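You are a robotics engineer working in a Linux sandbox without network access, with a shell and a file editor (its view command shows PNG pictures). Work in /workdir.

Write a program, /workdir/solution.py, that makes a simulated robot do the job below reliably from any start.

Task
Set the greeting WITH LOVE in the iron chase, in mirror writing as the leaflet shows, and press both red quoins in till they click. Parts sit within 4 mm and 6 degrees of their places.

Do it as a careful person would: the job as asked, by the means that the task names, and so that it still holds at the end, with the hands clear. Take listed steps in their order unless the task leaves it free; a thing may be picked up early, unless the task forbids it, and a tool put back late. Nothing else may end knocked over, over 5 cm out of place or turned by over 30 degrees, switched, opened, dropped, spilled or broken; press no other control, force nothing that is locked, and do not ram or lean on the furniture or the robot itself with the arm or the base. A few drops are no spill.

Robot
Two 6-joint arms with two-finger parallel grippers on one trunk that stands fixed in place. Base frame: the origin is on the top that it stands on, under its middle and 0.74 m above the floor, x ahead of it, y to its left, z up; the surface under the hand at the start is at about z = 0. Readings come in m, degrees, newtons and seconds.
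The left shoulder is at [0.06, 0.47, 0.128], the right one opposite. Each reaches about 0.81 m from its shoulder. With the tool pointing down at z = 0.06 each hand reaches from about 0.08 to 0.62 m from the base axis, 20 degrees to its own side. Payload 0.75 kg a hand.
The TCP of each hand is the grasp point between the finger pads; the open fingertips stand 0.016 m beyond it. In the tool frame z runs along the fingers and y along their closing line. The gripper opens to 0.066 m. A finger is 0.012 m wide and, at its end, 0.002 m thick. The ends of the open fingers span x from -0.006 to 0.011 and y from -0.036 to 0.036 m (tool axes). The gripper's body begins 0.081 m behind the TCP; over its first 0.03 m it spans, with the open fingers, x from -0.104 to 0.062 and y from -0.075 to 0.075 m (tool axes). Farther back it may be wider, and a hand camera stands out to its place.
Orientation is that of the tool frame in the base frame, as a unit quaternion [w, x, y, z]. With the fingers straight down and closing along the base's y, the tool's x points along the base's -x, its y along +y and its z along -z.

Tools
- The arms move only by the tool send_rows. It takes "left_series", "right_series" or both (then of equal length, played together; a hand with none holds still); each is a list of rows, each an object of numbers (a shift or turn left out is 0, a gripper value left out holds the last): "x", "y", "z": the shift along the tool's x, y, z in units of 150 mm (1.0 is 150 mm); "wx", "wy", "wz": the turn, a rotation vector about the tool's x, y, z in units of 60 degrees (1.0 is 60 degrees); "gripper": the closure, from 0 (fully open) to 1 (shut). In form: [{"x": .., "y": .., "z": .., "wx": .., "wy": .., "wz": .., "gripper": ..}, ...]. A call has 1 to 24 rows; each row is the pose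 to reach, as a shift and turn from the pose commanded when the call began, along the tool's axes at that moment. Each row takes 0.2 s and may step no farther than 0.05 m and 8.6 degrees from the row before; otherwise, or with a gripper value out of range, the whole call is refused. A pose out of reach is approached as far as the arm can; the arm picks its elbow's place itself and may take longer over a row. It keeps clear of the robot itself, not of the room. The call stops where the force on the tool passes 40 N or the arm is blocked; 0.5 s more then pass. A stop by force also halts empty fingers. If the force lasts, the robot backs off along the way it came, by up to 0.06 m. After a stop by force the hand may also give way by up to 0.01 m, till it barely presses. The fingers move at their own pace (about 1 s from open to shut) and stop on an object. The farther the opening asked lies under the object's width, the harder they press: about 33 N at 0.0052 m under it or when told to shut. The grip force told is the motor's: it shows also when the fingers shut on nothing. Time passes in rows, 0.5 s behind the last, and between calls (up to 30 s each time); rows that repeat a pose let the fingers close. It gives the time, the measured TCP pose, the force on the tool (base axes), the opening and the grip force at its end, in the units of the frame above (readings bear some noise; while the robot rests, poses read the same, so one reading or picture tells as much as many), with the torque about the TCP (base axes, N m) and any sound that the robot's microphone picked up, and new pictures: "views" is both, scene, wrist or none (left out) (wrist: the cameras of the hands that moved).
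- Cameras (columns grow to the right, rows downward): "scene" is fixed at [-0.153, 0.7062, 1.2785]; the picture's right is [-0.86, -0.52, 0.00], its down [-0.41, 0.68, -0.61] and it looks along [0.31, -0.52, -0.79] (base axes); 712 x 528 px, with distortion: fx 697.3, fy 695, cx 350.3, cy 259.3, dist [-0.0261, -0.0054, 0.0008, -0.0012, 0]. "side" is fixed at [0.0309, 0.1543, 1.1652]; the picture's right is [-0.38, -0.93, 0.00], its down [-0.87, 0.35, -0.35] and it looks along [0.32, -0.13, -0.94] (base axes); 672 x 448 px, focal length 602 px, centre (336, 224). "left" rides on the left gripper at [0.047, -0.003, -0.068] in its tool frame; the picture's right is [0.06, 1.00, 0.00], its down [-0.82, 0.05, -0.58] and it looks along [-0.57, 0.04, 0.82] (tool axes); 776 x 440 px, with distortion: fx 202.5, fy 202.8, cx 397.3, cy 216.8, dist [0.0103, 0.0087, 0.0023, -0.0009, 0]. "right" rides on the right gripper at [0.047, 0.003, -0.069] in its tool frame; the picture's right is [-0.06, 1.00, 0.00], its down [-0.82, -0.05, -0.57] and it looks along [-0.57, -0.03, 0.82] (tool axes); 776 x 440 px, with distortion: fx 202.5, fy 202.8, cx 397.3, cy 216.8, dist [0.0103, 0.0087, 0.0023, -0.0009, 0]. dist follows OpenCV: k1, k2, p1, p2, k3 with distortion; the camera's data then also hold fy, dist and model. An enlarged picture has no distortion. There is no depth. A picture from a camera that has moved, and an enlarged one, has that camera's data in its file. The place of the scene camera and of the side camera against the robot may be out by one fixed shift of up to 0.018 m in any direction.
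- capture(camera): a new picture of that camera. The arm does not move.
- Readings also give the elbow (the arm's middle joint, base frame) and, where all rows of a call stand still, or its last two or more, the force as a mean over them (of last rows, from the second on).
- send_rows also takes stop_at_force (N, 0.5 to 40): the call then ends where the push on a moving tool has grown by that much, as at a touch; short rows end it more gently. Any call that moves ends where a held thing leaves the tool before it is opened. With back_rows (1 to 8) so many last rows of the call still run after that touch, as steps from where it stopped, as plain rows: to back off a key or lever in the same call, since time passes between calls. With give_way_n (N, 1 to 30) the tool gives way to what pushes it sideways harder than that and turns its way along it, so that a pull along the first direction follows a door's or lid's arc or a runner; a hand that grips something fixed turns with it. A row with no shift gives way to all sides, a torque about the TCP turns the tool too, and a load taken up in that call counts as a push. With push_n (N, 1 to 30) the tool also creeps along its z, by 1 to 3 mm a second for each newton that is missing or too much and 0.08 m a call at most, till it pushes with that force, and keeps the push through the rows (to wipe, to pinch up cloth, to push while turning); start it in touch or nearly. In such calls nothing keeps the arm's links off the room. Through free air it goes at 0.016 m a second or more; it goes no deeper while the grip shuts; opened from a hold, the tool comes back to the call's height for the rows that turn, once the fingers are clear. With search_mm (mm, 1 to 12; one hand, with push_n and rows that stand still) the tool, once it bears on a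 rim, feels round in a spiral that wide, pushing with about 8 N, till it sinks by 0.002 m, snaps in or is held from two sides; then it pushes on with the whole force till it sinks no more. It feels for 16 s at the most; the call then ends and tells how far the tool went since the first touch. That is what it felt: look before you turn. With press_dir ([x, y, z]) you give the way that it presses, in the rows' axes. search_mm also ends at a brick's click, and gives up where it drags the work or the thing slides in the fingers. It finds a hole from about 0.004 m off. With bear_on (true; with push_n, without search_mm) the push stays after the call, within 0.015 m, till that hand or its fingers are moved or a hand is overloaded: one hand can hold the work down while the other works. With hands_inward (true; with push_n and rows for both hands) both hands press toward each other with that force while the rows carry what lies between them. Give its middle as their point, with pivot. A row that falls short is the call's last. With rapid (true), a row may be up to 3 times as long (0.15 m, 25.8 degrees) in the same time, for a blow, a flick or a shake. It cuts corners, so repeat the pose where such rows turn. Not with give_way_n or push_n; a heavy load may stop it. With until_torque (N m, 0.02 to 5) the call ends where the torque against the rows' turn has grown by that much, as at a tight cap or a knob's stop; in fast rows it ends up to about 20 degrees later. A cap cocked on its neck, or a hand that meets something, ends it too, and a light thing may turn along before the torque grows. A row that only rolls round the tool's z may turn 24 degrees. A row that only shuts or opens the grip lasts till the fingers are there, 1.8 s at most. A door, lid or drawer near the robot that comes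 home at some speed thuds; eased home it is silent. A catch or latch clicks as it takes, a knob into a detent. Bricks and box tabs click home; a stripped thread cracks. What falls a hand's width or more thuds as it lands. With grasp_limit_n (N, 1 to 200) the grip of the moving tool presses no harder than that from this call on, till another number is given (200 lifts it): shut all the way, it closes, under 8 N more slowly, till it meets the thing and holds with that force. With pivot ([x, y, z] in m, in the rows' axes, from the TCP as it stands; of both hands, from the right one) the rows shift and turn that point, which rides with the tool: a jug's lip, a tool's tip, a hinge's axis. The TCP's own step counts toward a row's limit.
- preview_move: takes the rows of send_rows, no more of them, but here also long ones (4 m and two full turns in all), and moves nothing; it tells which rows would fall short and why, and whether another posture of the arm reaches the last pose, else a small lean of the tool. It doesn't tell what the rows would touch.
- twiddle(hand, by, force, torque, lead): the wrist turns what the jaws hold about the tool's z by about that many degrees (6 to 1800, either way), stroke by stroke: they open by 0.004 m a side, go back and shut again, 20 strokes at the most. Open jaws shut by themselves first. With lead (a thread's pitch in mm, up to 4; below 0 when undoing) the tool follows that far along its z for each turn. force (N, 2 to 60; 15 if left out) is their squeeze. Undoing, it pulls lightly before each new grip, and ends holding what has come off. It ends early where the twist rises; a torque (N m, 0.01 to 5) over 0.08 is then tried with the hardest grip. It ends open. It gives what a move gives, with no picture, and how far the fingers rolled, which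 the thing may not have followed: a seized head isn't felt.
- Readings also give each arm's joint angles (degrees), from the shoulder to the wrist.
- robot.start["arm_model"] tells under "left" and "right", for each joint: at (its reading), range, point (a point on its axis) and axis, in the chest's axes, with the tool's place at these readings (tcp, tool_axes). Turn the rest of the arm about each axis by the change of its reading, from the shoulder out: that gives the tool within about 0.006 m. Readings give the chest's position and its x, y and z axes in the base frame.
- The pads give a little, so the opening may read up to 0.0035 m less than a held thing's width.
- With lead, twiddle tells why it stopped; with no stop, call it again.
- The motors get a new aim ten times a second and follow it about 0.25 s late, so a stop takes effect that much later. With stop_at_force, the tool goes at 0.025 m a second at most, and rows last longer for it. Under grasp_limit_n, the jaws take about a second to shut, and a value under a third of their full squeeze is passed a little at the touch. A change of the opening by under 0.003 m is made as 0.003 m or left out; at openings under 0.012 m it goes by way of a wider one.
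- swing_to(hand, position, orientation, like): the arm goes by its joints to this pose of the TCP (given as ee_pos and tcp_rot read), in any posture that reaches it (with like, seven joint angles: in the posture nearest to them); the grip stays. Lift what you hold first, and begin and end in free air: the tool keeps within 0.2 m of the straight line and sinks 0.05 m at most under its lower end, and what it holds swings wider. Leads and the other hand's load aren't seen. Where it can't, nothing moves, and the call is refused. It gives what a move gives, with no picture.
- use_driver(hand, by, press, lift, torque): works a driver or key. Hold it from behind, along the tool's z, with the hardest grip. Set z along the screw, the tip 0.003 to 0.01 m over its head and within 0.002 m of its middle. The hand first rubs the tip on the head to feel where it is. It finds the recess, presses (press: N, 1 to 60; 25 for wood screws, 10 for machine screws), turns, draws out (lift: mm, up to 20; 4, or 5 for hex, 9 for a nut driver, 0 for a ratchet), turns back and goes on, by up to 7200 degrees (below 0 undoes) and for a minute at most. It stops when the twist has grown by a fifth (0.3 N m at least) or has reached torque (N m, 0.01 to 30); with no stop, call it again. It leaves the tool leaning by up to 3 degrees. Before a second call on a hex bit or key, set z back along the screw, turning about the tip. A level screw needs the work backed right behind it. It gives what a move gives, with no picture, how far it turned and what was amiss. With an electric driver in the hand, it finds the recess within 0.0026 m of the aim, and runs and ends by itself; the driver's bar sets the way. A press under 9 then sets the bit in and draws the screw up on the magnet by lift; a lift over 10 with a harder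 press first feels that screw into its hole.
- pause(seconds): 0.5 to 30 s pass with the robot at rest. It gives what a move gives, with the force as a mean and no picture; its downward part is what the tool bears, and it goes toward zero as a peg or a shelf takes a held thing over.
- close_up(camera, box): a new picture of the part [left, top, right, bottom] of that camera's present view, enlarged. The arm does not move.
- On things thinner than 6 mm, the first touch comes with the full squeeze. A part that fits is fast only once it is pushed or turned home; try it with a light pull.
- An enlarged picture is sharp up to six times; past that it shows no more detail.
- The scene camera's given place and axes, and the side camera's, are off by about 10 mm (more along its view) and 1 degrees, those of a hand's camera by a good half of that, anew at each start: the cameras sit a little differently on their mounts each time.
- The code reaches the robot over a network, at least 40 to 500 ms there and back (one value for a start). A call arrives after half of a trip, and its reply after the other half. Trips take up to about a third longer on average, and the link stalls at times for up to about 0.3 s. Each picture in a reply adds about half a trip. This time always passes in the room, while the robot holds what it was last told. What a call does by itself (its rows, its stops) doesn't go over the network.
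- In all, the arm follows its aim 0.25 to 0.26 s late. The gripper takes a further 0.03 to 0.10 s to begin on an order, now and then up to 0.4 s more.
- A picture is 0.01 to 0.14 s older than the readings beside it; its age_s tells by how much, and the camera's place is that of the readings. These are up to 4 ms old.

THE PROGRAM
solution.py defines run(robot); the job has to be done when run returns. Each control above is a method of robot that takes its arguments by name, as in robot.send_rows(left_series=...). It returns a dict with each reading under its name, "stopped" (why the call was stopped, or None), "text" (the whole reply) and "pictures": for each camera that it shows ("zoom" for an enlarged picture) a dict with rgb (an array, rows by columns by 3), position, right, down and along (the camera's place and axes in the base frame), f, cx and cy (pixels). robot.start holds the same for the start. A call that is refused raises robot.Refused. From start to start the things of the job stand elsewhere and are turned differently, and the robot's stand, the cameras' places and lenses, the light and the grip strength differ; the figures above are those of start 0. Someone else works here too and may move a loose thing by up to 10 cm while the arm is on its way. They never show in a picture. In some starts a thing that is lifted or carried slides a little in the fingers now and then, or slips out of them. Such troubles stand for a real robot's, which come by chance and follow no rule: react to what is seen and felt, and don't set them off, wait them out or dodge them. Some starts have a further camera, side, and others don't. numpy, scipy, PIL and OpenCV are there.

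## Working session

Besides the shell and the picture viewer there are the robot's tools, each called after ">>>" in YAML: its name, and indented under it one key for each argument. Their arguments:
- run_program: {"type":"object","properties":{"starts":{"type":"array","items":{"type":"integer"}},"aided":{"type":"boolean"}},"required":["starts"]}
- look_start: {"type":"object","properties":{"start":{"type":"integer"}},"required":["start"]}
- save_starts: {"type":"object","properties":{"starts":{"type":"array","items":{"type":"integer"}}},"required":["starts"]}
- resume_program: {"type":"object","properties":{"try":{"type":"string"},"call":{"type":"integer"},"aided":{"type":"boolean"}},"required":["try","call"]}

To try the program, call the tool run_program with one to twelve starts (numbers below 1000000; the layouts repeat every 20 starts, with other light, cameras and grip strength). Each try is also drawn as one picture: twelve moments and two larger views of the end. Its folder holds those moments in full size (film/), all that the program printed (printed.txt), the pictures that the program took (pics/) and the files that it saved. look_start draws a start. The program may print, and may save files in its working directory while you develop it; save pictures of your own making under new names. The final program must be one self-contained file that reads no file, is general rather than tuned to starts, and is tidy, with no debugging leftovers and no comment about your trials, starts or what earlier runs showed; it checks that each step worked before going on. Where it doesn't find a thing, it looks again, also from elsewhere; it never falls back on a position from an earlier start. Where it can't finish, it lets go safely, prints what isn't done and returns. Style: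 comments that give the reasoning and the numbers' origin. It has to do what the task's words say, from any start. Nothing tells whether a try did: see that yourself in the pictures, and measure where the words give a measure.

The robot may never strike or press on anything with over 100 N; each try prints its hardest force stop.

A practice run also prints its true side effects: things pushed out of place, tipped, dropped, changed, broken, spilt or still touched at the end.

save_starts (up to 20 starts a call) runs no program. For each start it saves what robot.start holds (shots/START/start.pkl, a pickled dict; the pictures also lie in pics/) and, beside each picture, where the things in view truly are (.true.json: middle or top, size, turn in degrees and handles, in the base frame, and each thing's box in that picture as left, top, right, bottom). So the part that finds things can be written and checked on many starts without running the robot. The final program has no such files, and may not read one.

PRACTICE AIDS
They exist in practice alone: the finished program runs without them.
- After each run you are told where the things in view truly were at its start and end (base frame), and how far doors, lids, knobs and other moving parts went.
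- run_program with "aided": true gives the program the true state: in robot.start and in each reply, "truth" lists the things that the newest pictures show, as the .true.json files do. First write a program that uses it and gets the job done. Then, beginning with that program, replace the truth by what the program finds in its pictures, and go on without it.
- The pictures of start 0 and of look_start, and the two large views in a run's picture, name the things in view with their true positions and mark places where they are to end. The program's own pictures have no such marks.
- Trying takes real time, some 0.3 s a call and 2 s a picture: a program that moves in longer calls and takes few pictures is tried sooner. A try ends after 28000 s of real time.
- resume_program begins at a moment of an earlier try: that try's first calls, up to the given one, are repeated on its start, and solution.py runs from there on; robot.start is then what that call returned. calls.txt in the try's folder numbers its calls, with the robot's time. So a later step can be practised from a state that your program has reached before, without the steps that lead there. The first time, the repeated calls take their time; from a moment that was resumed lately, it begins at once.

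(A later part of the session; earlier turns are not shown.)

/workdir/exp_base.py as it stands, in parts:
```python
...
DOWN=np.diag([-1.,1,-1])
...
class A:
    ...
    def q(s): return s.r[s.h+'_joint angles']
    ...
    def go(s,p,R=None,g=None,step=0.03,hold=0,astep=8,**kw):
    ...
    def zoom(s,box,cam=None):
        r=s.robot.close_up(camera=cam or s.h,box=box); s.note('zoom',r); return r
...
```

>>> run_program:
  starts: [16,2,9]
  aided: true

```text
start 16: the program ran to its end; ended at 65 s after 51 calls; force stops 0; side effects: none; picture: runs/005_start16/film.png
truly, at the start (base frame, m): iron chase middle [0.35, -0.217, 0.017], turned -90.0 degrees; wooden spacing bar middle [0.485, -0.217, 0.023], turned -90.0 degrees; letter o block middle [0.163, -0.001, 0.012], turned 25.0 degrees; letter t block middle [0.433, 0.044, 0.021], turned -66.0 degrees; heart block middle [0.498, 0.016, 0.021], turned 76.0 degrees; letter w block middle [0.366, 0.065, 0.021], turned -121.0 degrees; letter e block middle [0.253, -0.129, 0.021], turned 173.0 degrees; letter v block middle [0.422, -0.49, 0.021], turned -87.0 degrees; letter h block middle [0.192, -0.433, 0.018], turned 90.0 degrees; letter l block middle [0.335, -0.486, 0.021], turned 24.0 degrees; hexagon block middle [0.521, -0.367, 0.021], turned -52.0 degrees; letter i block middle [0.23, -0.32, 0.021], turned -160.0 degrees; red spring quoin middle [0.397, -0.439, 0.019], turned -97.0 degrees; red spring quoin middle [0.515, -0.475, 0.019], turned 100.0 degrees; brown spacer strip middle [0.455, 0.387, 0.021], turned -90.0 degrees; teal back cover middle [0.35, 0.387, 0.037], turned -90.0 degrees
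truly, at the end (base frame, m): iron chase middle [0.35, -0.217, 0.017], turned -90.0 degrees; wooden spacing bar middle [0.485, -0.217, 0.023], turned -90.0 degrees; letter o block middle [0.163, -0.001, 0.012], turned 25.0 degrees; letter t block middle [0.433, 0.044, 0.021], turned -66.0 degrees; heart block middle [0.498, 0.016, 0.021], turned 76.0 degrees; letter w block middle [0.366, 0.065, 0.021], turned -121.0 degrees; letter e block middle [0.253, -0.129, 0.021], turned 173.0 degrees; letter v block middle [0.422, -0.49, 0.021], turned -87.0 degrees; letter h block middle [0.192, -0.433, 0.018], turned 90.0 degrees; letter l block middle [0.335, -0.486, 0.021], turned 24.0 degrees; hexagon block middle [0.521, -0.367, 0.021], turned -52.0 degrees; letter i block middle [0.23, -0.32, 0.021], turned -160.0 degrees; red spring quoin middle [0.397, -0.439, 0.019], turned -97.0 degrees; red spring quoin middle [0.515, -0.475, 0.019], turned 100.0 degrees; brown spacer strip middle [0.455, 0.387, 0.021], turned -90.0 degrees; teal back cover middle [0.35, 0.387, 0.037], turned -90.0 degrees
0 [36.5, 6.2, 0.0, 93.7, 5.6, 79.2, 35.7] (array([-0. , -3.3, -1.5]), array([-0.71,  0.22, -0.2 ]))
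1 [37.9, 15.1, 0.0, 82.8, -0.6, 87.7, 67.9] (array([ 0.2, -2.7, -1.9]), array([-0.23,  0.08, -0.04]))
2 [36.8, -3.8, 0.0, 101.9, 0.0, 76.2, 96.1] (array([-0.4,  3.7, -3.3]), array([-0.54,  0.57,  0.7 ]))
3 [39.6, -1.4, 0.0, 102.8, -1.5, 76.4, 130.2] (array([ 3.3, -1.5,  3.1]), array([ 0.05, -0.54, -0.32]))
4 [29.4, 9.3, 0.0, 85.3, 2.4, 94.7, 138.9] (array([-2.1, -1.5, -1.3]), array([-0.5 ,  0.28,  0.51]))
5 [40.5, 1.9, 0.0, 95.4, -3.0, 82.0, 131.4] (array([ 3.4, -0.5, -4.1]), array([-0.54,  0.52, -0.67]))
6 [41.8, 16.0, 0.0, 86.5, -7.7, 81.6, 88.8] (array([-0.7, -3.7, -1.6]), array([-0.64,  0.51, -0.62]))
7 [47.2, 6.1, 0.0, 102.8, -12.1, 67.2, 52.2] (array([ 2.8, -2.1, -4.9]), array([-0.68,  0.38, -0.89]))
8 [46.4, 12.1, 0.0, 80.0, -4.1, 91.4, 1.3] (array([-2.3, -1. , -2.7]), array([-0.51, -0.2 , -0.03]))
9 [46.4, 9.8, 0.0, 89.3, -3.1, 79.1, -42.6] (array([ 2.7, -0.3, -6.2]), array([-1.04,  0.14, -0.52]))
10 [47.3, 16.2, 0.0, 75.4, -0.6, 96.6, -82.2] (array([ 0.3, -3.9, -2.4]), array([-0.69, -0.13, -0.42]))
11 [41.6, -6.4, 0.0, 102.9, 4.2, 79.5, -129.3] (array([ 0.6,  2.9, -3.2]), array([-0.66, -0.03,  0.23]))
12 [48.0, -3.1, 0.0, 113.4, -4.7, 63.4, -139.3] (array([ 3.1, -0.9,  4.1]), array([ 0.04, -0.42, -0.81]))
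13 [43.5, 5.4, 0.0, 99.4, 4.3, 78.5, -108.1] (array([-2. , -1.7, -2.1]), array([-0.7 , -0.11,  0.57]))
14 [48.1, 7.7, 0.0, 92.4, -6.2, 78.5, -50.8] (array([ 1.2, -3.9, -1.9]), array([-0.85,  0.21, -0.05]))
15 [50.3, 3.9, 0.0, 95.0, -10.2, 77.5, -7.8] (array([ 4.4,  0.2, -5.3]), array([-0.97,  0.19, -0.22]))
16 [50.3, 1.7, 0.0, 104.5, -9.0, 66.4, 22.8] (array([ 1.1,  1.3, -4.3]), array([-0.88,  0.14,  0.44]))
17 [42.2, 15.0, 0.0, 75.9, -3.8, 92.6, 41.5] (array([-2.9, -0.1, -1.5]), array([-0.68,  0.03,  0.57]))
18 [41.0, 11.1, 0.0, 75.8, 0.6, 92.6, 20.9] (array([ 0.4,  2.4, -7.9]), array([-0.97,  0.58,  0.04]))
19 [43.9, 10.9, 0.0, 77.2, -0.9, 93.5, 4.4] (array([ 4. ,  0.3, -5.5]), array([-0.68,  0.26, -0.59]))
20 [39.8, 9.8, 0.0, 73.2, 3.6, 94.1, -19.8] (array([ -0.3,   1.5, -11.2]), array([-1.32,  0.96, -0.06]))
21 [54.5, 11.0, 0.0, 70.5, -12.7, 97.8, -27.2] (array([ 0.3, -1.1, -2.5]), array([-0.72,  0.03, -0.27]))
22 [40.4, 11.2, 0.0, 76.4, -0.7, 91.2, 0.0] (array([ 0.6,  1.4, -1. ]), array([-0.57, -0.21,  0.38]))
23 [42.5, 20.1, 0.0, 58.8, -1.8, 107.3, 31.9] (array([ 1.4, -2.8, -2.3]), array([-0.46,  0.04,  0.12]))

start 2: the program ran to its end; ended at 53 s after 51 calls; force stops 0; side effects: none; picture: runs/005_start2/film.png
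truly, at the start (base frame, m): iron chase middle [0.35, -0.217, 0.017], turned -90.0 degrees; wooden spacing bar middle [0.485, -0.217, 0.023], turned -90.0 degrees; letter o block middle [0.307, -0.076, 0.021], turned -55.0 degrees; letter t block middle [0.258, -0.142, 0.021], turned -81.0 degrees; heart block middle [0.368, 0.082, 0.016], turned 98.0 degrees; letter w block middle [0.535, -0.22, 0.021], turned -161.0 degrees; letter e block middle [0.223, -0.033, 0.021], turned 180.0 degrees; letter v block middle [0.25, -0.334, 0.021], turned 18.0 degrees; letter h block middle [0.187, -0.188, 0.017], turned 99.0 degrees; letter l block middle [0.295, -0.394, 0.021], turned -144.0 degrees; hexagon block middle [0.435, -0.486, 0.021], turned 172.0 degrees; letter i block middle [0.586, -0.479, 0.012], turned 169.0 degrees; red spring quoin middle [0.478, -0.403, 0.019], turned -80.0 degrees; red spring quoin middle [0.527, -0.479, 0.019], turned -13.0 degrees; brown spacer strip middle [0.455, 0.387, 0.021], turned -90.0 degrees; teal front cover middle [0.428, 0.582, 0.024], turned -90.0 degrees
truly, at the end (base frame, m): iron chase middle [0.35, -0.217, 0.017], turned -90.0 degrees; wooden spacing bar middle [0.485, -0.217, 0.023], turned -90.0 degrees; letter o block middle [0.307, -0.076, 0.021], turned -55.0 degrees; letter t block middle [0.258, -0.142, 0.021], turned -81.0 degrees; heart block middle [0.368, 0.082, 0.016], turned 98.0 degrees; letter w block middle [0.535, -0.22, 0.021], turned -161.0 degrees; letter e block middle [0.223, -0.033, 0.021], turned 180.0 degrees; letter v block middle [0.25, -0.334, 0.021], turned 18.0 degrees; letter h block middle [0.187, -0.188, 0.017], turned 99.0 degrees; letter l block middle [0.295, -0.394, 0.021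], turned -144.0 degrees; hexagon block middle [0.435, -0.486, 0.021], turned 172.0 degrees; letter i block middle [0.586, -0.479, 0.012], turned 169.0 degrees; red spring quoin middle [0.478, -0.403, 0.019], turned -80.0 degrees; red spring quoin middle [0.527, -0.479, 0.019], turned -13.0 degrees; letter f block middle [0.344, -0.377, 0.021], turned -88.0 degrees; brown spacer strip middle [0.455, 0.387, 0.021], turned -90.0 degrees
0 [36.6, 5.8, 0.0, 94.7, 5.4, 78.8, 35.6] (array([-2.5, -5.4, -4.2]), array([-1.05,  0.21,  0.03]))
1 [37.8, 14.9, 0.0, 83.1, -0.7, 87.9, 67.6] (array([-0.8, -4.5, -1.8]), array([-0.34,  0.12,  0.18]))
2 [36.6, -4.0, 0.0, 102.2, -0.5, 76.0, 96.0] (array([ 0.9,  1.1, -3.1]), array([-0.82,  0.07,  0.67]))
3 [39.5, -1.2, 0.0, 102.7, -1.7, 76.7, 129.8] (array([ 3.5, -2.7,  2.6]), array([-0.52, -0.46, -0.01]))
4 [29.8, 9.5, 0.0, 85.4, 2.2, 94.2, 139.4] (array([-2. ,  0.8, -3.1]), array([-0.67, -0.11,  0.37]))
5 [40.9, 2.1, 0.0, 95.4, -3.4, 82.1, 132.0] (array([ 2.8,  0.4, -5. ]), array([-1.03,  0.35, -0.76]))
6 [42.0, 16.0, 0.0, 86.8, -8.1, 81.2, 89.4] (array([-0.5, -4.2, -3. ]), array([-0.81,  0.06, -0.95]))
7 [47.4, 6.4, 0.0, 102.4, -12.4, 67.6, 52.4] (array([ 2.6, -1. , -5.2]), array([-1.03,  0.37, -0.81]))
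8 [46.5, 12.3, 0.0, 79.6, -4.1, 92.0, 1.6] (array([-2.6, -1.2, -1.6]), array([-0.79,  0.17, -0.15]))
9 [46.5, 10.4, 0.0, 88.7, -3.2, 79.5, -42.3] (array([ 3.7,  1. , -7.3]), array([-1.36,  0.3 , -0.69]))
10 [47.3, 16.3, 0.0, 75.4, -0.8, 96.6, -82.0] (array([ 1.2, -4.3, -2.9]), array([-0.96, -0.15, -0.66]))
11 [41.3, -6.3, 0.0, 102.9, 4.0, 79.6, -129.1] (array([ 1.9,  0.7, -4.1]), array([-0.89,  0.02, -0.34]))
12 [47.9, -3.2, 0.0, 114.1, -4.8, 62.9, -139.5] (array([ 2.7, -3.1,  1.3]), array([-0.07, -0.43, -0.82]))
13 [43.5, 5.3, 0.0, 99.7, 4.0, 78.4, -108.3] (array([-2.3, -3.1, -3.2]), array([-0.93, -0.17,  0.94]))
14 [47.9, 7.6, 0.0, 92.8, -6.2, 78.1, -51.1] (array([ 1.5, -4.9, -3.2]), array([-0.69,  0.07,  0.12]))
15 [50.2, 3.7, 0.0, 95.3, -10.1, 77.4, -8.1] (array([ 3.6, -0.4, -5.7]), array([-1.04,  0.3 ,  0.03]))
16 [50.3, 1.9, 0.0, 104.3, -9.2, 66.7, 22.7] (array([ 1.9,  0.9, -4.2]), array([-1.25,  0.17,  0.52]))
17 [42.1, 15.3, 0.0, 75.5, -3.9, 92.9, 41.2] (array([-1.9, -0.3, -2. ]), array([-0.91,  0.15,  0.8 ]))
18 [41.0, 11.2, 0.0, 75.5, 0.4, 92.6, 21.1] (array([ 1.4,  2.7, -7.3]), array([-1.06,  0.45, -0.08]))
19 [44.0, 11.2, 0.0, 76.7, -0.8, 93.7, 4.6] (array([ 4.7,  1.8, -4.7]), array([-0.78,  0.22, -0.74]))
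20 [39.8, 10.4, 0.0, 72.4, 3.3, 94.7, -19.7] (array([  1. ,   1.9, -11.3]), array([-1.79,  1.09, -0.05]))
21 [54.4, 11.1, 0.0, 70.5, -12.8, 97.6, -27.1] (array([ 1. , -1. , -3.7]), array([-0.71,  0.02, -0.35]))
22 [40.2, 11.2, 0.0, 76.7, -0.7, 91.0, -0.5] (array([ 1.4, -0.3, -2.7]), array([-0.76, -0.04,  0.59]))
23 [42.4, 20.4, 0.0, 58.4, -2.0, 107.9, 31.9] (array([ 1.8, -3.7, -2.6]), array([-0.96,  0.33, -0.1 ]))

start 9: the program ran to its end; ended at 57 s after 51 calls; force stops 0; side effects: none; picture: runs/005_start9/film.png
truly, at the start (base frame, m): iron chase middle [0.35, -0.217, 0.017], turned -90.0 degrees; wooden spacing bar middle [0.485, -0.217, 0.023], turned -90.0 degrees; letter o block middle [0.459, 0.046, 0.021], turned -3.0 degrees; letter t block middle [0.23, -0.218, 0.021], turned 97.0 degrees; heart block middle [0.519, 0.004, 0.021], turned -34.0 degrees; letter w block middle [0.202, -0.115, 0.021], turned -13.0 degrees; letter e block middle [0.192, -0.003, 0.018], turned 145.0 degrees; letter v block middle [0.23, -0.271, 0.021], turned 96.0 degrees; letter h block middle [0.34, -0.428, 0.021], turned 100.0 degrees; letter l block middle [0.105, -0.218, 0.012], turned -2.0 degrees; hexagon block middle [0.208, -0.447, 0.021], turned 21.0 degrees; letter i block middle [0.486, -0.39, 0.021], turned -114.0 degrees; red spring quoin middle [0.258, -0.384, 0.019], turned 64.0 degrees; red spring quoin middle [0.539, -0.319, 0.019], turned -141.0 degrees; brown spacer strip middle [0.455, 0.387, 0.021], turned -90.0 degrees; teal back cover middle [0.35, 0.387, 0.037], turned -90.0 degrees
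truly, at the end (base frame, m): iron chase middle [0.35, -0.217, 0.017], turned -90.0 degrees; wooden spacing bar middle [0.485, -0.217, 0.023], turned -90.0 degrees; letter o block middle [0.459, 0.046, 0.021], turned -3.0 degrees; letter t block middle [0.23, -0.218, 0.021], turned 97.0 degrees; heart block middle [0.519, 0.004, 0.021], turned -34.0 degrees; letter w block middle [0.202, -0.115, 0.021], turned -13.0 degrees; letter e block middle [0.192, -0.003, 0.018], turned 145.0 degrees; letter v block middle [0.23, -0.271, 0.021], turned 96.0 degrees; letter h block middle [0.34, -0.428, 0.021], turned 100.0 degrees; letter l block middle [0.105, -0.218, 0.012], turned -2.0 degrees; hexagon block middle [0.208, -0.447, 0.021], turned 21.0 degrees; letter i block middle [0.486, -0.39, 0.021], turned -114.0 degrees; red spring quoin middle [0.258, -0.384, 0.019], turned 64.0 degrees; red spring quoin middle [0.539, -0.319, 0.019], turned -141.0 degrees; brown spacer strip middle [0.455, 0.387, 0.021], turned -90.0 degrees; teal back cover middle [0.35, 0.387, 0.037], turned -90.0 degrees
0 [36.6, 6.0, 0.0, 93.6, 6.0, 79.2, 36.2] (array([-0.8, -1.5,  0.5]), array([-0.38,  0.24, -0.67]))
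1 [37.7, 15.3, 0.0, 82.6, -0.2, 88.2, 67.4] (array([-0.6, -2.9, -1.6]), array([-0.07,  0.65,  0.27]))
2 [36.6, -3.6, 0.0, 101.7, 0.2, 76.1, 96.1] (array([ 1.5,  3.8, -3. ]), array([-0.27,  0.56,  0.46]))
3 [39.8, -1.3, 0.0, 102.9, -1.2, 76.6, 129.8] (array([ 0.9, -0.5,  1.5]), array([-0.12, -0.06,  0.16]))
4 [29.4, 9.1, 0.0, 85.7, 2.8, 94.3, 138.6] (array([-3.2, -0.4, -2.1]), array([-0.14,  0.39,  0.73]))
5 [40.6, 1.7, 0.0, 95.6, -2.8, 82.2, 131.5] (array([ 1.4, -0.1, -3.8]), array([-0.55,  0.68, -0.51]))
6 [41.9, 15.8, 0.0, 86.4, -7.6, 81.9, 88.9] (array([-1.5, -3.6,  0.9]), array([-0.53,  0.46, -0.72]))
7 [47.4, 6.4, 0.0, 102.2, -11.9, 67.8, 52.2] (array([ 2.3,  0.1, -3.4]), array([-0.8 ,  0.5 , -0.79]))
8 [46.4, 12.4, 0.0, 79.4, -3.8, 91.8, 1.5] (array([-2.7,  0.6, -1.9]), array([-0.43,  0.2 , -0.15]))
9 [46.4, 9.9, 0.0, 89.0, -2.7, 79.5, -42.9] (array([ 2. ,  0.8, -5.3]), array([-0.88,  0.46, -0.43]))
10 [47.2, 16.6, 0.0, 74.7, -0.3, 97.0, -82.2] (array([ 1.4, -3. , -1.3]), array([-0.61,  0.32, -0.7 ]))
11 [41.3, -6.4, 0.0, 102.6, 4.3, 80.2, -129.2] (array([ 0.6,  0.9, -1.8]), array([-0.87,  0.24, -0.1 ]))
12 [48.1, -2.8, 0.0, 113.2, -4.5, 63.4, -139.4] (array([2.8, 0.5, 3.7]), array([ 0.14, -0.19, -0.8 ]))
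13 [43.6, 5.4, 0.0, 99.3, 4.4, 78.6, -108.3] (array([-2.5, -0.9, -1.6]), array([-0.62,  0.1 ,  0.93]))
14 [48.0, 7.4, 0.0, 92.7, -5.6, 78.3, -50.9] (array([-1. , -3.6, -1.9]), array([-0.39,  0.41, -0.03]))
15 [50.2, 3.5, 0.0, 95.2, -9.7, 77.5, -8.0] (array([ 2.6,  0.1, -4.4]), array([-0.53,  0.58, -0.19]))
16 [50.1, 1.6, 0.0, 104.5, -8.7, 66.5, 22.6] (array([ 0.9,  1.1, -3.4]), array([-0.69,  0.31,  0.47]))
17 [41.9, 15.6, 0.0, 75.0, -3.3, 93.1, 41.3] (array([-1.2,  0.7, -1.6]), array([-0.45,  0.6 ,  0.44]))
18 [40.8, 11.4, 0.0, 75.2, 0.7, 92.9, 20.9] (array([ 2.2,  2.3, -6.8]), array([-0.99,  0.69, -0.07]))
19 [43.7, 11.1, 0.0, 76.8, -0.5, 93.9, 4.3] (array([ 4.4,  0.3, -4.9]), array([-0.69,  0.62, -0.74]))
20 [39.5, 9.8, 0.0, 72.8, 3.8, 94.5, -19.6] (array([ 0.2,  0.7, -9. ]), array([-1.21,  1.04, -0.41]))
21 [54.1, 11.2, 0.0, 69.9, -12.5, 98.4, -27.2] (array([ 1.4, -2.5, -0.5]), array([-0.65,  0.32, -0.69]))
22 [40.3, 11.3, 0.0, 76.2, -0.4, 91.2, -0.4] (array([ 0.7,  2. , -0.9]), array([-0.44,  0.08,  0.6 ]))
23 [42.3, 20.4, 0.0, 58.2, -1.6, 108.0, 31.7] (array([ 1.8, -2.8, -0.9]), array([-0.38,  0.39,  0.11]))
```

```bash
cd /workdir; ls runs/005_start16/pics | tail -8; python3 -c "
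import cv2,numpy as np,glob
fs=sorted(glob.glob('runs/005_start16/pics/*zoom.png'))
ims=[cv2.imread(fs[i]) for i in (3,9,12,-2)]
ims=[cv2.resize(i,(776,443)) for i in ims]
cv2.imwrite(f'tmp/a.png',np.vstack([np.hstack(ims[:2]),np.hstack(ims[2:4])]))
"
```

```text
056_zoom.json
056_zoom.png
058_zoom.json
058_zoom.png
061_zoom.json
061_zoom.png
062_zoom.json
062_zoom.png
```

View /workdir/tmp/a.png

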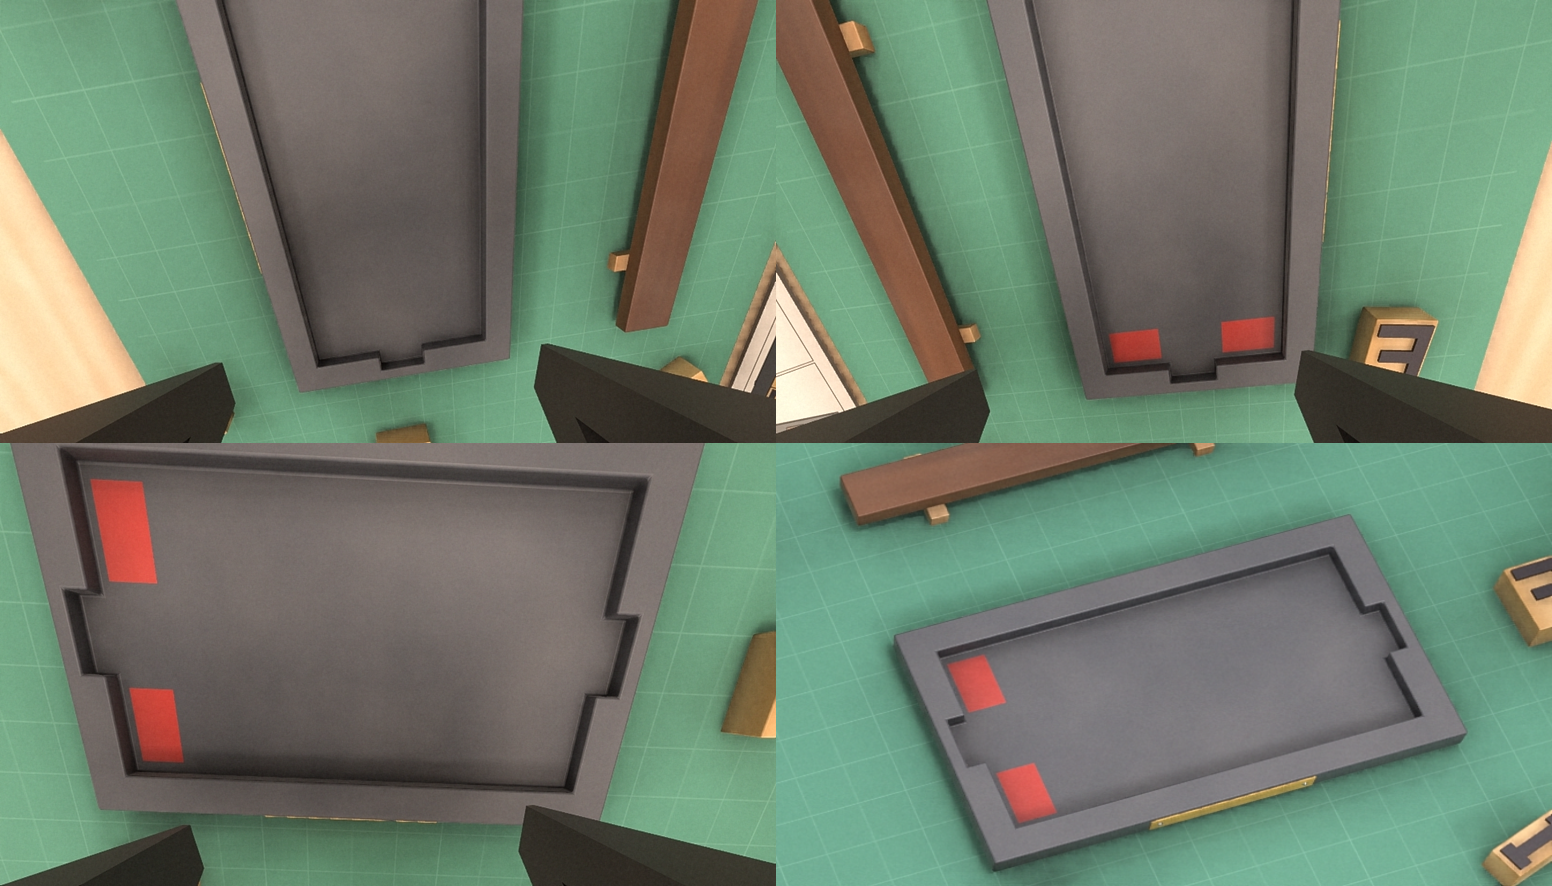

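```bash
cd /workdir; cat > lab.py <<'EOF'
import numpy as np, cv2, pickle, glob, json
from scipy.spatial.transform import Rotation as Rot
from scipy.optimize import least_squares
from scipy.ndimage import map_coordinates
np.set_printoptions(suppress=True,precision=3,linewidth=170)
def q2R(q): return Rot.from_quat([q[1],q[2],q[3],q[0]]).as_matrix()
def Rz(a): return Rot.from_euler('z',a,degrees=True).as_matrix()
def T(R=np.eye(3),p=(0,0,0)):
    M=np.eye(4); M[:3,:3]=R; M[:3,3]=p; return M
def expm(v): return T(Rot.from_rotvec(v[3:]).as_matrix(),v[:3])
def logm(M): return np.r_[M[:3,3],Rot.from_matrix(M[:3,:3]).as_rotvec()]
inv=np.linalg.inv
def camT(p):
    R=np.c_[p['right'],p['down'],p['along']]; u,s,v=np.linalg.svd(R); return T(u@v,p['position'])
def proj(p,M,X):
    Y=X@M[:3,:3].T+M[:3,3]; return Y[:,:2]/Y[:,2:]*p['f']+[p['cx'],p['cy']]
def load(d):
    log=pickle.load(open(d+'/log.pkl','rb')); fs=sorted(glob.glob(d+'/pics/*zoom.png')); out=[]; k=0; last=None
    for tag,r,cp,cR in log:
        if tag=='go': last=r
        if tag=='zoom':
            p=dict(r['pictures']['zoom']); p['rgb']=cv2.imread(fs[k])[:,:,::-1].copy(); p['r']=last; p['cp']=cp; p['cR']=cR; p['truth']=r.get('truth'); k+=1; out.append(p)
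    return out
def profile(img,u,n,R,step=.5):
    s=np.arange(-R,R+1e-6,step); P=u[:,None,:]+s[None,:,None]*n[:,None,:]
    return s,cv2.remap(img,P[...,0].astype(np.float32),P[...,1].astype(np.float32),cv2.INTER_LINEAR,borderMode=cv2.BORDER_REPLICATE)
EOF
cat > fit1.py <<'EOF'
from lab import *
def chase_edges(g):
    L,W,l,w,nl,nw,zt,zf,r0,r1,s0,s1=g
    E=[]
    def poly(P,z,kind):
        for i in range(len(P)): E.append((np.r_[P[i],z],np.r_[P[(i+1)%len(P)],z],kind))
    out=[(-L,-W),(L,-W),(L,W),(-L,W)]
    inn=[(-l,-w),(l,-w),(l,-nw),(nl,-nw),(nl,nw),(l,nw),(l,w),(-l,w),(-l,nw),(-nl,nw),(-nl,-nw),(-l,-nw)]
    poly(out,zt,'out'); poly(inn,zt,'in'); poly(inn,zf,'floor'); poly(out,0,'foot')
    poly([(r0,s0),(r1,s0),(r1,s1),(r0,s1)],zf,'red'); poly([(r0,-s1),(r1,-s1),(r1,-s0),(r0,-s0)],zf,'red')
    return E
g0=np.array([101,60,87,47,95,12.5,16,5,-85,-67,15,45.])/1000
def init(p):
    im=p['rgb'].astype(np.float32); s=im.sum(2)+1
    green=(im[...,1]-im[...,0])/s
    grey=((np.abs(im[...,1]-im[...,0])/s<.06)&(np.abs(im[...,2]-im[...,0])/s<.06)&(s>130))
    return green
if __name__=='__main__':
  import sys
  for d in sys.argv[1:]:
    P=load(d)[:24]; Tw=T(Rz(-90),[.35,-.217,.009]); res=[]
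    for k,p in enumerate(P):
        M=inv(camT(p))@Tw
        if res: M=corr@M
        img=cv2.GaussianBlur(p['rgb'].astype(np.float32),(0,0),.8); H,W=img.shape[:2]
        ch=img/(img.sum(2,keepdims=True)+1)
        gr=np.clip((ch[...,1]-ch[...,0])/.1,0,1); rd=np.clip((ch[...,0]-ch[...,1]-.05)/.15,0,1)
        fing=cv2.dilate(cv2.morphologyEx((img.sum(2)<170).astype(np.uint8),cv2.MORPH_OPEN,np.ones((19,19))),np.ones((11,11)))
        E=chase_edges(g0)
        for R in (70,50,30,15,8,4,3,2,2):
            c=inv(M)[:3,3]; X=[];N=[];K=[];U=[];I=[];S=[]
            for i,(a,b,kind) in enumerate(E):
                t=(b-a)/np.linalg.norm(b-a); o=np.array([t[1],-t[0],0]); face=(c-a)@o
                if R>10 and kind not in('out','red'): continue
                if kind=='out' and R>10 and face>0.01: a=a*[1,1,0]; b=b*[1,1,0]
                if kind=='foot' and face<0.02: continue
                if kind=='floor' and face>-0.02: continue
                if kind in('out','foot') and i in (0,28): 
                    ss=np.r_[np.linspace(.03,.25,12),np.linspace(.75,.97,12)]
                else: ss=np.linspace(.12,.88,max(3,int(np.linalg.norm(b-a)/.004)))
                x=a+ss[:,None]*(b-a); u=proj(p,M,x); dd=proj(p,M,x+t*1e-4)-u; dd/=np.linalg.norm(dd,axis=1)[:,None]; n=np.c_[-dd[:,1],dd[:,0]]
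                if ((proj(p,M,x+o*1e-4)-u)*n).sum()<0: n=-n
                ok=(u[:,0]>3)&(u[:,0]<W-4)&(u[:,1]>3)&(u[:,1]<H-4)
                ok[ok]&=fing[u[ok,1].astype(int),u[ok,0].astype(int)]==0
                if not ok.any(): continue
                x,u,n,ss=x[ok],u[ok],n[ok],ss[ok]
                if R>10:
                    s,pr=profile(gr if kind=='out' else -rd,u,n,R); gm=np.gradient(cv2.GaussianBlur(pr,(0,0),2,sigmaY=.01),axis=1)
                else:
                    s,pr=profile(img,u,n,R+1); gm=np.linalg.norm(np.gradient(pr,axis=1),axis=2)
                j=gm[:,1:-1].argmax(1)+1; ii=np.arange(len(j)); a_,b_,c_=gm[ii,j-1],gm[ii,j],gm[ii,j+1]
                off=s[j]+.5*np.clip(.5*(a_-c_)/(a_-2*b_+c_-1e-9),-1,1); good=(b_>(.03 if R>10 else 1.5))&(b_>=a_)&(b_>=c_)
                X+=list(x[good]);N+=list(n[good]);U+=list((u+off[:,None]*n)[good]);I+=[i]*good.sum();S+=list(ss[good])
            X,N,U=map(np.array,(X,N,U))
            f=lambda v:np.r_[((proj(p,M@expm(v),X)-U)*N).sum(1),v[:3]/.01,v[3:]/.05]
            o=least_squares(f,np.zeros(6),loss='cauchy',f_scale=max(R/6,.7),x_scale=[1e-3]*3+[1e-2]*3); M=M@expm(o.x)
        corr=M@inv(inv(camT(p))@Tw)
        print(k,len(X),np.median(np.abs(o.fun)).round(2),logm(inv(corr))*[1e3,1e3,1e3,57.3,57.3,57.3])
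        res.append(dict(p={a:b for a,b in p.items() if a!='rgb'},M=M,N=N,U=U,I=np.array(I),S=np.array(S)))
        v=p['rgb'][:,:,::-1].copy()
        for a,b,kind in E:
            u=proj(p,M,np.array([a,b]))*16; cv2.line(v,tuple(u[0].astype(int)),tuple(u[1].astype(int)),(0,255,255),1,cv2.LINE_AA,4)
        cv2.imwrite(f'tmp/f{k}.png',v)
    pickle.dump(res,open(d+'/fit.pkl','wb'))
EOF
python3 fit1.py runs/005_start16;  python3 -c "
import cv2,numpy as np,glob
ims=[cv2.imread(f'tmp/f{i}.png') for i in (0,3,12,20)]
ims=[cv2.resize(i,(776,443)) for i in ims]
cv2.imwrite(f'tmp/a.png',np.vstack([np.hstack(ims[:2]),np.hstack(ims[2:4])]))
"
```

```text
0 415 0.48 [ 6.833  4.535 10.454 -0.863 -3.621  2.52 ]
1 290 0.3 [ 8.364 -1.459  7.8   -3.16  -2.789  3.437]
2 283 0.3 [16.465 -6.487  6.596 -4.052 -3.24   3.097]
3 281 0.26 [ 9.832 -1.854  6.081 -2.025 -0.996  4.057]
4 213 0.3 [ 6.667 -2.239  8.695 -1.712 -0.721  5.35 ]
5 268 0.44 [18.924 -3.597  6.363 -2.481 -2.756  2.961]
6 254 0.23 [ 8.547 -2.419  6.105 -3.34  -1.797  3.709]
7 317 0.63 [ 6.374  0.245  7.033 -2.579 -2.273  2.635]
8 356 0.39 [ 5.369  4.322  9.134 -0.441 -4.168  2.536]
9 274 0.34 [-1.628 -7.856  3.561 -1.76  -2.237  2.603]
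10 299 0.43 [ 2.016 -0.987  3.642  1.189 -2.678  3.88 ]
11 349 0.29 [ 3.572 -0.746  4.421  1.633 -0.949  4.3  ]
12 298 0.59 [ 2.815 -2.769  2.805  0.579 -0.486  3.879]
13 285 0.34 [ 3.635  0.203  4.44   2.009 -1.724  3.842]
14 326 0.28 [ 0.995  2.833  6.175  1.225 -3.     2.722]
15 308 0.55 [ 5.439  3.031  7.882 -0.517 -3.978  1.926]
16 352 0.63 [ 4.12   2.747  8.028 -1.38  -2.7    2.322]
17 361 0.4 [ 8.626  1.527  8.897 -2.193 -3.716  2.927]
18 403 0.39 [ 7.225  5.475 11.125 -0.667 -4.059  2.746]
19 352 0.32 [ 5.82   2.1    9.023 -0.954 -4.21   2.638]
20 274 0.42 [-5.148 -7.957  6.73  -1.791 -2.331  3.306]
21 298 0.23 [ 0.167  3.248  6.167  0.118 -3.631  3.118]
22 323 0.33 [ 6.247  1.662  8.806 -0.877 -4.199  2.464]
23 414 0.43 [10.275  0.824  8.433 -2.116 -4.403  3.241]
```

View /workdir/tmp/a.png

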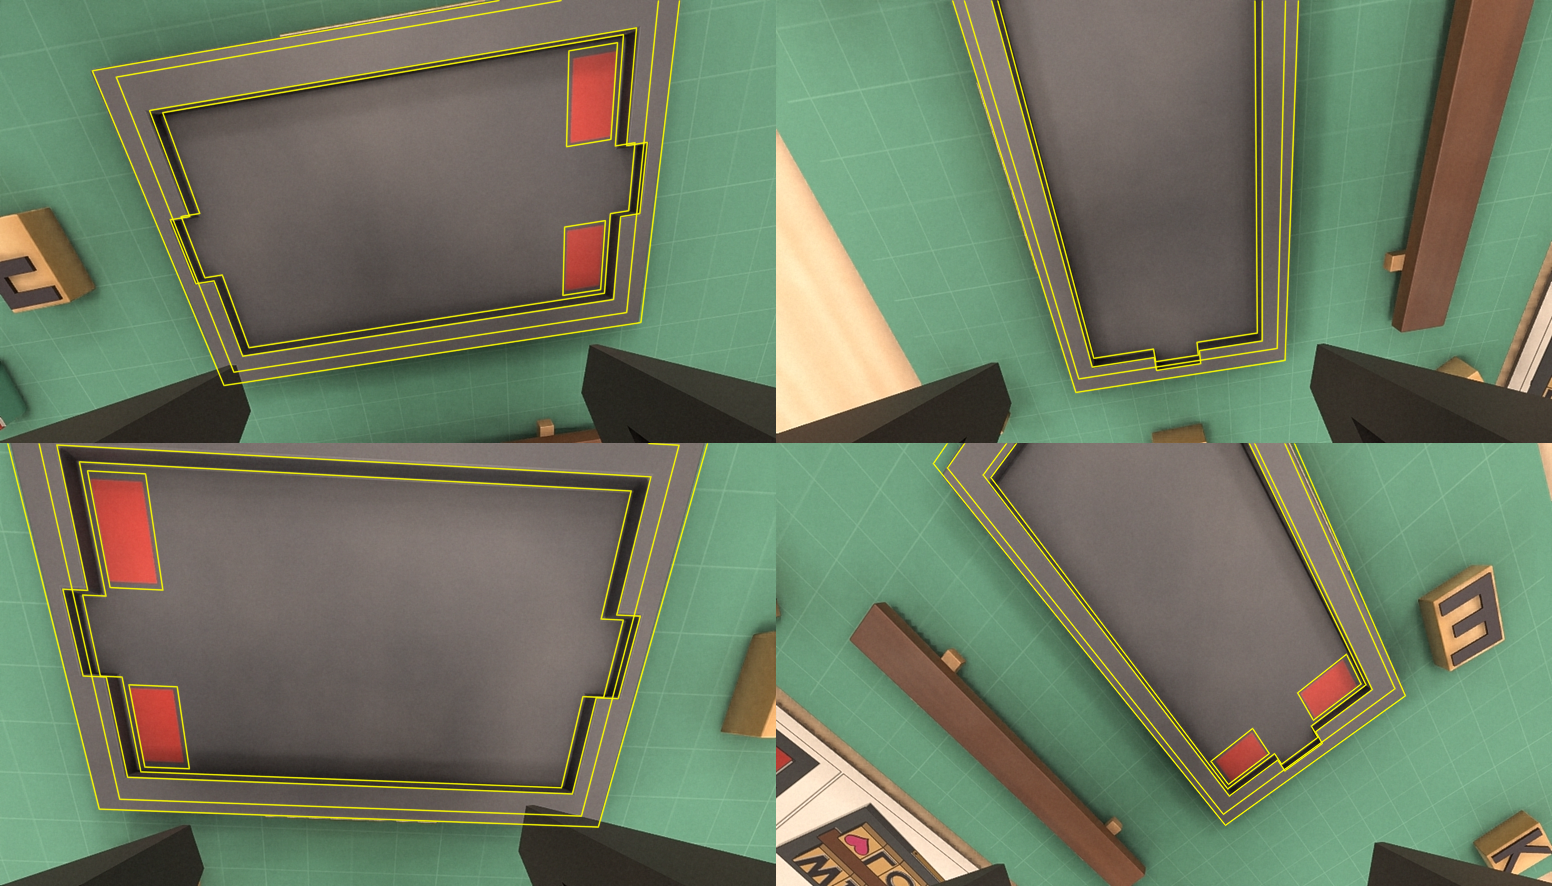

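```bash
cd /workdir; sed -i 's/g0=np.array(.*/g0=np.array([101,60,87,47,95,12.5,16,5,-84,-68,16,43.5])\/1000/' fit1.py; for s in 16 2 9; do python3 fit1.py runs/005_start$s > tmp/o$s.txt; done; cat > fit2.py <<'EOF'
from lab import *
from fit1 import chase_edges,g0
from scipy.sparse import lil_matrix
for s in (16,2,9):
    res=pickle.load(open(f'runs/005_start{s}/fit.pkl','rb'))
    def f(v):
        g=np.r_[g0[0],g0[1:]+v[:11]]; E=chase_edges(g); A=np.array([e[0] for e in E]); B=np.array([e[1] for e in E]); out=[]
        for k,r in enumerate(res):
            X=A[r['I']]+r['S'][:,None]*(B-A)[r['I']]; p=dict(r['p']); p['cx']+=v[11]*1e3; p['cy']+=v[12]*1e3; p['f']*=1+v[13]
            out.append(((proj(p,r['M']@expm(v[14+6*k:20+6*k]),X)-r['U'])*r['N']).sum(1))
        return np.concatenate(out+[v[11:14]*1e6])
    o=least_squares(f,np.zeros(14+6*len(res)),loss='cauchy',f_scale=.5,x_scale=1e-3,max_nfev=15)
    print(s,np.r_[g0[0],g0[1:]+o.x[:11]]*1000,o.x[11:14]*1e3,np.median(np.abs(o.fun)))
EOF
python3 fit2.py
```

```text
16 [101.     60.372  87.525  47.118  95.59   12.549  -5.573 -15.623 -84.585 -68.251  16.39   42.872] [-0.  0. -0.] 0.2636877323181497
2 [ 101.      60.494   87.453   47.126   95.515   12.519 -179.516 -189.192  -84.53   -68.108   16.239   42.847] [-0.  0. -0.] 0.2500795057025704
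9 [ 101.      60.412   87.532   47.169   95.621   12.592  -91.144 -101.347  -84.629  -68.29    16.34    42.87 ] [-0.  0. -0.] 0.24267390558898683
```

```bash
cd /workdir; sed -i 's/g0=np.array(.*/g0=np.array([101,60.4,87.5,47.14,95.6,12.55,16,6,-84.6,-68.2,16.3,42.9])\/1000/' fit1.py; for s in 16 2 9; do python3 fit1.py runs/005_start$s > tmp/o$s.txt; done; cat >> lab.py <<'EOF'
J=[0,1,3,4,5,6]
class Kin:
    def __init__(s,st,h='right'):
        m=st['arm_model'][h]; s.q0=np.radians(m['at'])[J]; s.ax=np.array(m['axis'])[J]; s.ax/=np.linalg.norm(s.ax,axis=1)[:,None]
        s.pt=np.array(m['point'])[J]+[0,0,.128]; R=np.array(m['tool_axes']).T; u,_,v=np.linalg.svd(R); s.T0=T(u@v,np.array(m['tcp'])+[0,0,.128])
    def fk(s,q,jac=False):
        M=np.eye(4); A=[];P=[]
        for i in range(6):
            A.append(M[:3,:3]@s.ax[i]); P.append(M[:3,:3]@s.pt[i]+M[:3,3])
            R=cv2.Rodrigues(s.ax[i]*(q[i]-s.q0[i]))[0]; M=M@T(R,s.pt[i]-R@s.pt[i])
        M=M@s.T0
        if jac: A=np.array(A); return M,np.r_[np.cross(A,M[:3,3]-np.array(P)).T,A.T],A,np.array(P)
        return M
    def ik(s,M,q):
        q=q.copy()
        for i in range(20):
            N,Jm,_,_=s.fk(q,True); e=np.r_[M[:3,3]-N[:3,3],Rot.from_matrix(M[:3,:3]@N[:3,:3].T).as_rotvec()]
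            q+=np.linalg.solve(Jm,e)
            if np.abs(e).max()<1e-7: break
        return q
EOF
cat > fit3.py <<'EOF'
from lab import *
import sys
for s in (16,2,9):
    res=pickle.load(open(f'runs/005_start{s}/fit.pkl','rb')); st=pickle.load(open(f'shots/{s}/start.pkl','rb')); K=Kin(st)
    X0=inv(T(q2R(st['right_tcp_rot']),st['right_ee_pos']))@camT(st['pictures']['right'])
    print(s,'mount',X0[:3].ravel())
    Tw=T(Rz(-90),[.35,-.217,.009]); Q=[];C=[];QC=[];G=[];D=[]
    for r in res:
        rr=r['p']['r']; q=np.radians(rr['right_joint angles'])[J]
        q2=K.ik(camT(r['p'])@inv(X0),q); Q.append(q2); C.append(Tw@inv(r['M'])); QC.append(K.ik(T(r['p']['cR'],r['p']['cp']),q)); D.append(q2-q)
        M,Jm,A,P=K.fk(q2,True)
        pts=[(1,(P[1]+P[2])/2,.8),(2,(P[2]+P[4])/2,.9),(5,P[4]+.08*M[:3,2],1.0)]
        G.append([sum(A[j]@np.cross(c-P[j],[0,0,-9.81*m]) for k,c,m in pts if k>=j) for j in range(6)])
    Q,QC,G=map(np.array,(Q,QC,G)); print(' dq',np.degrees(np.std(D,0)),np.degrees(np.mean(D,0)))
    print(' q-qc',np.degrees((Q-QC).mean(0)),np.degrees((Q-QC).min(0)),np.degrees((Q-QC).max(0)))
    dirn=np.sign(np.diff(np.r_[K.q0[None],Q],axis=0))
    for mode in ('off','grav','back'):
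        def f(v):
            out=[]
            for q,c,g,d in zip(Q,C,G,dirn):
                qq=q+v[:6]+(v[12:18]*g if mode!='off' else 0)+(v[18:24]*d if mode=='back' else 0)
                N=expm(np.r_[v[24:27],0,0,v[27]])@K.fk(qq)@X0@expm(v[6:12])
                # error at the chase and in angle
                e=logm(inv(Tw)@N@inv(c)@Tw); out.append(e/[.0005,.0005,.0005,.003,.003,.003])
            return np.r_[np.ravel(out),v[:6]/.03,v[6:9]/.005,v[9:12]/.01,v[12:18]/.02,v[18:24]/.01,v[24:28]/.0005]
        o=least_squares(f,np.zeros(28),loss='soft_l1',f_scale=1.5,x_scale=1e-2); e=o.fun[:6*len(Q)].reshape(-1,6)*[.5,.5,.5,.172,.172,.172]; v=o.x
        print(' ',mode,'mad',1.48*np.median(np.abs(e),0),'off',np.degrees(v[:6]).round(2),'cam',(v[6:9]*1e3).round(1),np.degrees(v[9:12]).round(2))
        if mode!='off': print('      grav',np.degrees(v[12:18]).round(2),'back',np.degrees(v[18:24]).round(2),'base',(v[24:28]*1e3).round(1))
EOF
python3 fit3.py
```

```text
16 mount [-0.059 -0.817 -0.574  0.048  0.998 -0.048 -0.034  0.003  0.    -0.575  0.818 -0.068]
 dq [0.15  0.173 0.233 0.028 0.06  0.157] [ 0.103  0.005 -0.041  0.029  0.071  0.133]
 q-qc [ 0.145  0.409  0.014 -0.359  0.188  0.287] [-0.383 -0.461 -0.889 -0.619 -0.281 -0.342] [1.05  1.505 0.739 0.007 0.591 1.008]
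  off mad [0.273 0.227 0.333 0.323 0.165 0.091] off [ 0.84  0.29 -0.03 -2.49 -0.33  5.07] cam [2.6 0.9 4.3] [-0.48  0.14  0.41]
  grav mad [0.31  0.234 0.265 0.317 0.159 0.085] off [ 0.82  0.91  0.69 -2.47 -0.45  5.05] cam [2.6 1.6 3.1] [-0.46  0.14  0.42]
      grav [-0.   -0.06 -0.19 -0.59 -0.61  0.  ] back [ 0. -0.  0.  0. -0. -0.] base [0.1 0.1 0.1 0. ]
  back mad [0.298 0.214 0.238 0.324 0.155 0.093] off [ 0.82  0.88  0.81 -2.47 -0.41  5.05] cam [2.6 1.5 3.3] [-0.46  0.14  0.41]
      grav [ 0.   -0.06 -0.23 -0.48 -0.64  0.  ] back [ 0.01 -0.01 -0.    0.01 -0.01  0.01] base [0.1 0.1 0.1 0. ]
2 mount [-0.059 -0.817 -0.574  0.048  0.998 -0.048 -0.034  0.003  0.    -0.575  0.818 -0.068]
 dq [0.123 0.131 0.162 0.034 0.061 0.138] [ 0.09  -0.123  0.193 -0.046 -0.055  0.115]
 q-qc [ 0.136  0.398  0.241 -0.606  0.093  0.298] [-0.423 -0.594 -0.921 -0.971 -0.466 -0.523] [ 0.715  1.549  1.261 -0.288  0.453  1.161]
  off mad [0.235 0.227 0.321 0.267 0.193 0.055] off [-0.31  0.23  0.07  0.65 -0.34 -3.03] cam [-0.9  2.  -4.7] [ 0.19 -0.01 -0.28]
  grav mad [0.227 0.131 0.26  0.296 0.206 0.052] off [-0.32  0.53  0.34  0.66 -0.49 -3.04] cam [-0.9  2.8 -5.8] [ 0.2  -0.01 -0.27]
      grav [-0.   -0.03 -0.06 -0.45 -0.67 -0.  ] back [ 0.  0. -0.  0.  0.  0.] base [0.2 0.  0.2 0.1]
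  back mad [0.255 0.127 0.265 0.283 0.209 0.048] off [-0.32  0.54  0.29  0.66 -0.47 -3.04] cam [-0.9  2.7 -5.8] [ 0.2  -0.01 -0.27]
      grav [ 0.   -0.03 -0.05 -0.36 -0.69 -0.  ] back [ 0.01 -0.   -0.01  0.01 -0.01  0.01] base [0.2 0.1 0.2 0.1]
9 mount [-0.06  -0.818 -0.573  0.048  0.998 -0.048 -0.036  0.004  0.002 -0.574  0.819 -0.068]
 dq [0.145 0.165 0.222 0.096 0.104 0.146] [ 0.138 -0.019  0.031  0.045 -0.02   0.115]
 q-qc [ 0.104  0.466 -0.152 -0.064  0.338  0.182] [-0.377 -0.683 -0.92  -0.476 -0.261 -0.677] [0.826 1.428 1.371 0.289 0.848 1.041]
  off mad [0.447 0.24  0.421 0.266 0.243 0.105] off [-0.36 -0.26  0.09  2.28 -1.93 -0.71] cam [-1.5  2.1 10.8] [0.47 0.13 0.02]
  grav mad [0.263 0.209 0.404 0.281 0.199 0.094] off [-0.47 -1.52  0.27  2.27 -2.01 -0.8 ] cam [-1.4  1.9 11.1] [0.43 0.14 0.01]
      grav [ 0.    0.1   0.12  0.95 -0.67 -0.  ] back [ 0. -0.  0. -0. -0. -0.] base [-0.5 -0.5 -0.2 -0.2]
  back mad [0.242 0.229 0.377 0.262 0.225 0.108] off [-0.49 -1.49 -0.05  2.28 -2.01 -0.82] cam [-1.4  1.8 11.2] [0.44 0.14 0.01]
      grav [ 0.    0.1   0.2   1.04 -0.63 -0.  ] back [ 0.04  0.02 -0.    0.03  0.    0.01] base [-0.5 -0.4 -0.2 -0.2]
```

```bash
cd /workdir; (cat exp_base.py; sed -n '/^def T(/,/^inv=/p' lab.py; sed -n '/^J=\[/,$p' lab.py) > exp2.py; cat exp2.py > solution.py; cat >> solution.py <<'EOF'
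def run(robot):
    a=A(robot); K=Kin(robot.start); out=[]
    a.go([0.37,-0.217,0.07],Rz(-90)@DOWN,hold=3)
    qc=K.ik(T(a.cR,a.cp),np.radians(a.q())[J])
    def rec(tag):
        out.append((tag,a.r['time_s'],qc.copy(),a.q(),a.r['right_ee_pos'],a.r['right_tcp_rot'],a.r['right_force']))
    def step(d,tag,hold=0):
        nonlocal qc
        qc=qc+np.radians(d); M=K.fk(qc); a.go(M[:3,3],M[:3,:3],hold=hold); rec(tag)
    def wait(n):
        for i in range(n): a.r=robot.pause(seconds=.5); rec('wait')
    rec('a'); wait(6)
    s=np.array([1,1,-1,1,-1,1.])
    for sg,n in ((1,35),(-1,70),(1,45)):
        for i in range(n): step(sg*.05*s,'ramp')
        wait(4)
    for d in (1,.3,.3,-2,-.3,-.3,3,-3):
        step(d*s,'step'); wait(6)
    pickle.dump(out,open('id.pkl','wb'))
EOF
```

```text
(no output)
```

>>> run_program:
  starts: [16]

```text
start 16: the program ran to its end; ended at 241 s after 225 calls; force stops 0; side effects: none; picture: runs/006_start16/film.png
truly, at the start (base frame, m): iron chase middle [0.35, -0.217, 0.017], turned -90.0 degrees; wooden spacing bar middle [0.485, -0.217, 0.023], turned -90.0 degrees; letter o block middle [0.163, -0.001, 0.012], turned 25.0 degrees; letter t block middle [0.433, 0.044, 0.021], turned -66.0 degrees; heart block middle [0.498, 0.016, 0.021], turned 76.0 degrees; letter w block middle [0.366, 0.065, 0.021], turned -121.0 degrees; letter e block middle [0.253, -0.129, 0.021], turned 173.0 degrees; letter v block middle [0.422, -0.49, 0.021], turned -87.0 degrees; letter h block middle [0.192, -0.433, 0.018], turned 90.0 degrees; letter l block middle [0.335, -0.486, 0.021], turned 24.0 degrees; hexagon block middle [0.521, -0.367, 0.021], turned -52.0 degrees; letter i block middle [0.23, -0.32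, 0.021], turned -160.0 degrees; red spring quoin middle [0.397, -0.439, 0.019], turned -97.0 degrees; red spring quoin middle [0.515, -0.475, 0.019], turned 100.0 degrees; brown spacer strip middle [0.455, 0.387, 0.021], turned -90.0 degrees; teal back cover middle [0.35, 0.387, 0.037], turned -90.0 degrees
truly, at the end (base frame, m): iron chase middle [0.35, -0.217, 0.017], turned -90.0 degrees; wooden spacing bar middle [0.485, -0.217, 0.023], turned -90.0 degrees; letter o block middle [0.163, -0.001, 0.012], turned 25.0 degrees; letter t block middle [0.433, 0.044, 0.021], turned -66.0 degrees; heart block middle [0.498, 0.016, 0.021], turned 76.0 degrees; letter w block middle [0.366, 0.065, 0.021], turned -121.0 degrees; letter e block middle [0.253, -0.129, 0.021], turned 173.0 degrees; letter v block middle [0.422, -0.49, 0.021], turned -87.0 degrees; letter h block middle [0.192, -0.433, 0.018], turned 90.0 degrees; letter l block middle [0.335, -0.486, 0.021], turned 24.0 degrees; hexagon block middle [0.521, -0.367, 0.021], turned -52.0 degrees; letter i block middle [0.23, -0.32, 0.021], turned -160.0 degrees; red spring quoin middle [0.397, -0.439, 0.019], turned -97.0 degrees; red spring quoin middle [0.515, -0.475, 0.019], turned 100.0 degrees; green project board middle [0.38, -0.217, 0.009], turned -90.0 degrees; letter f block middle [0.344, -0.377, 0.021], turned -88.0 degrees
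```

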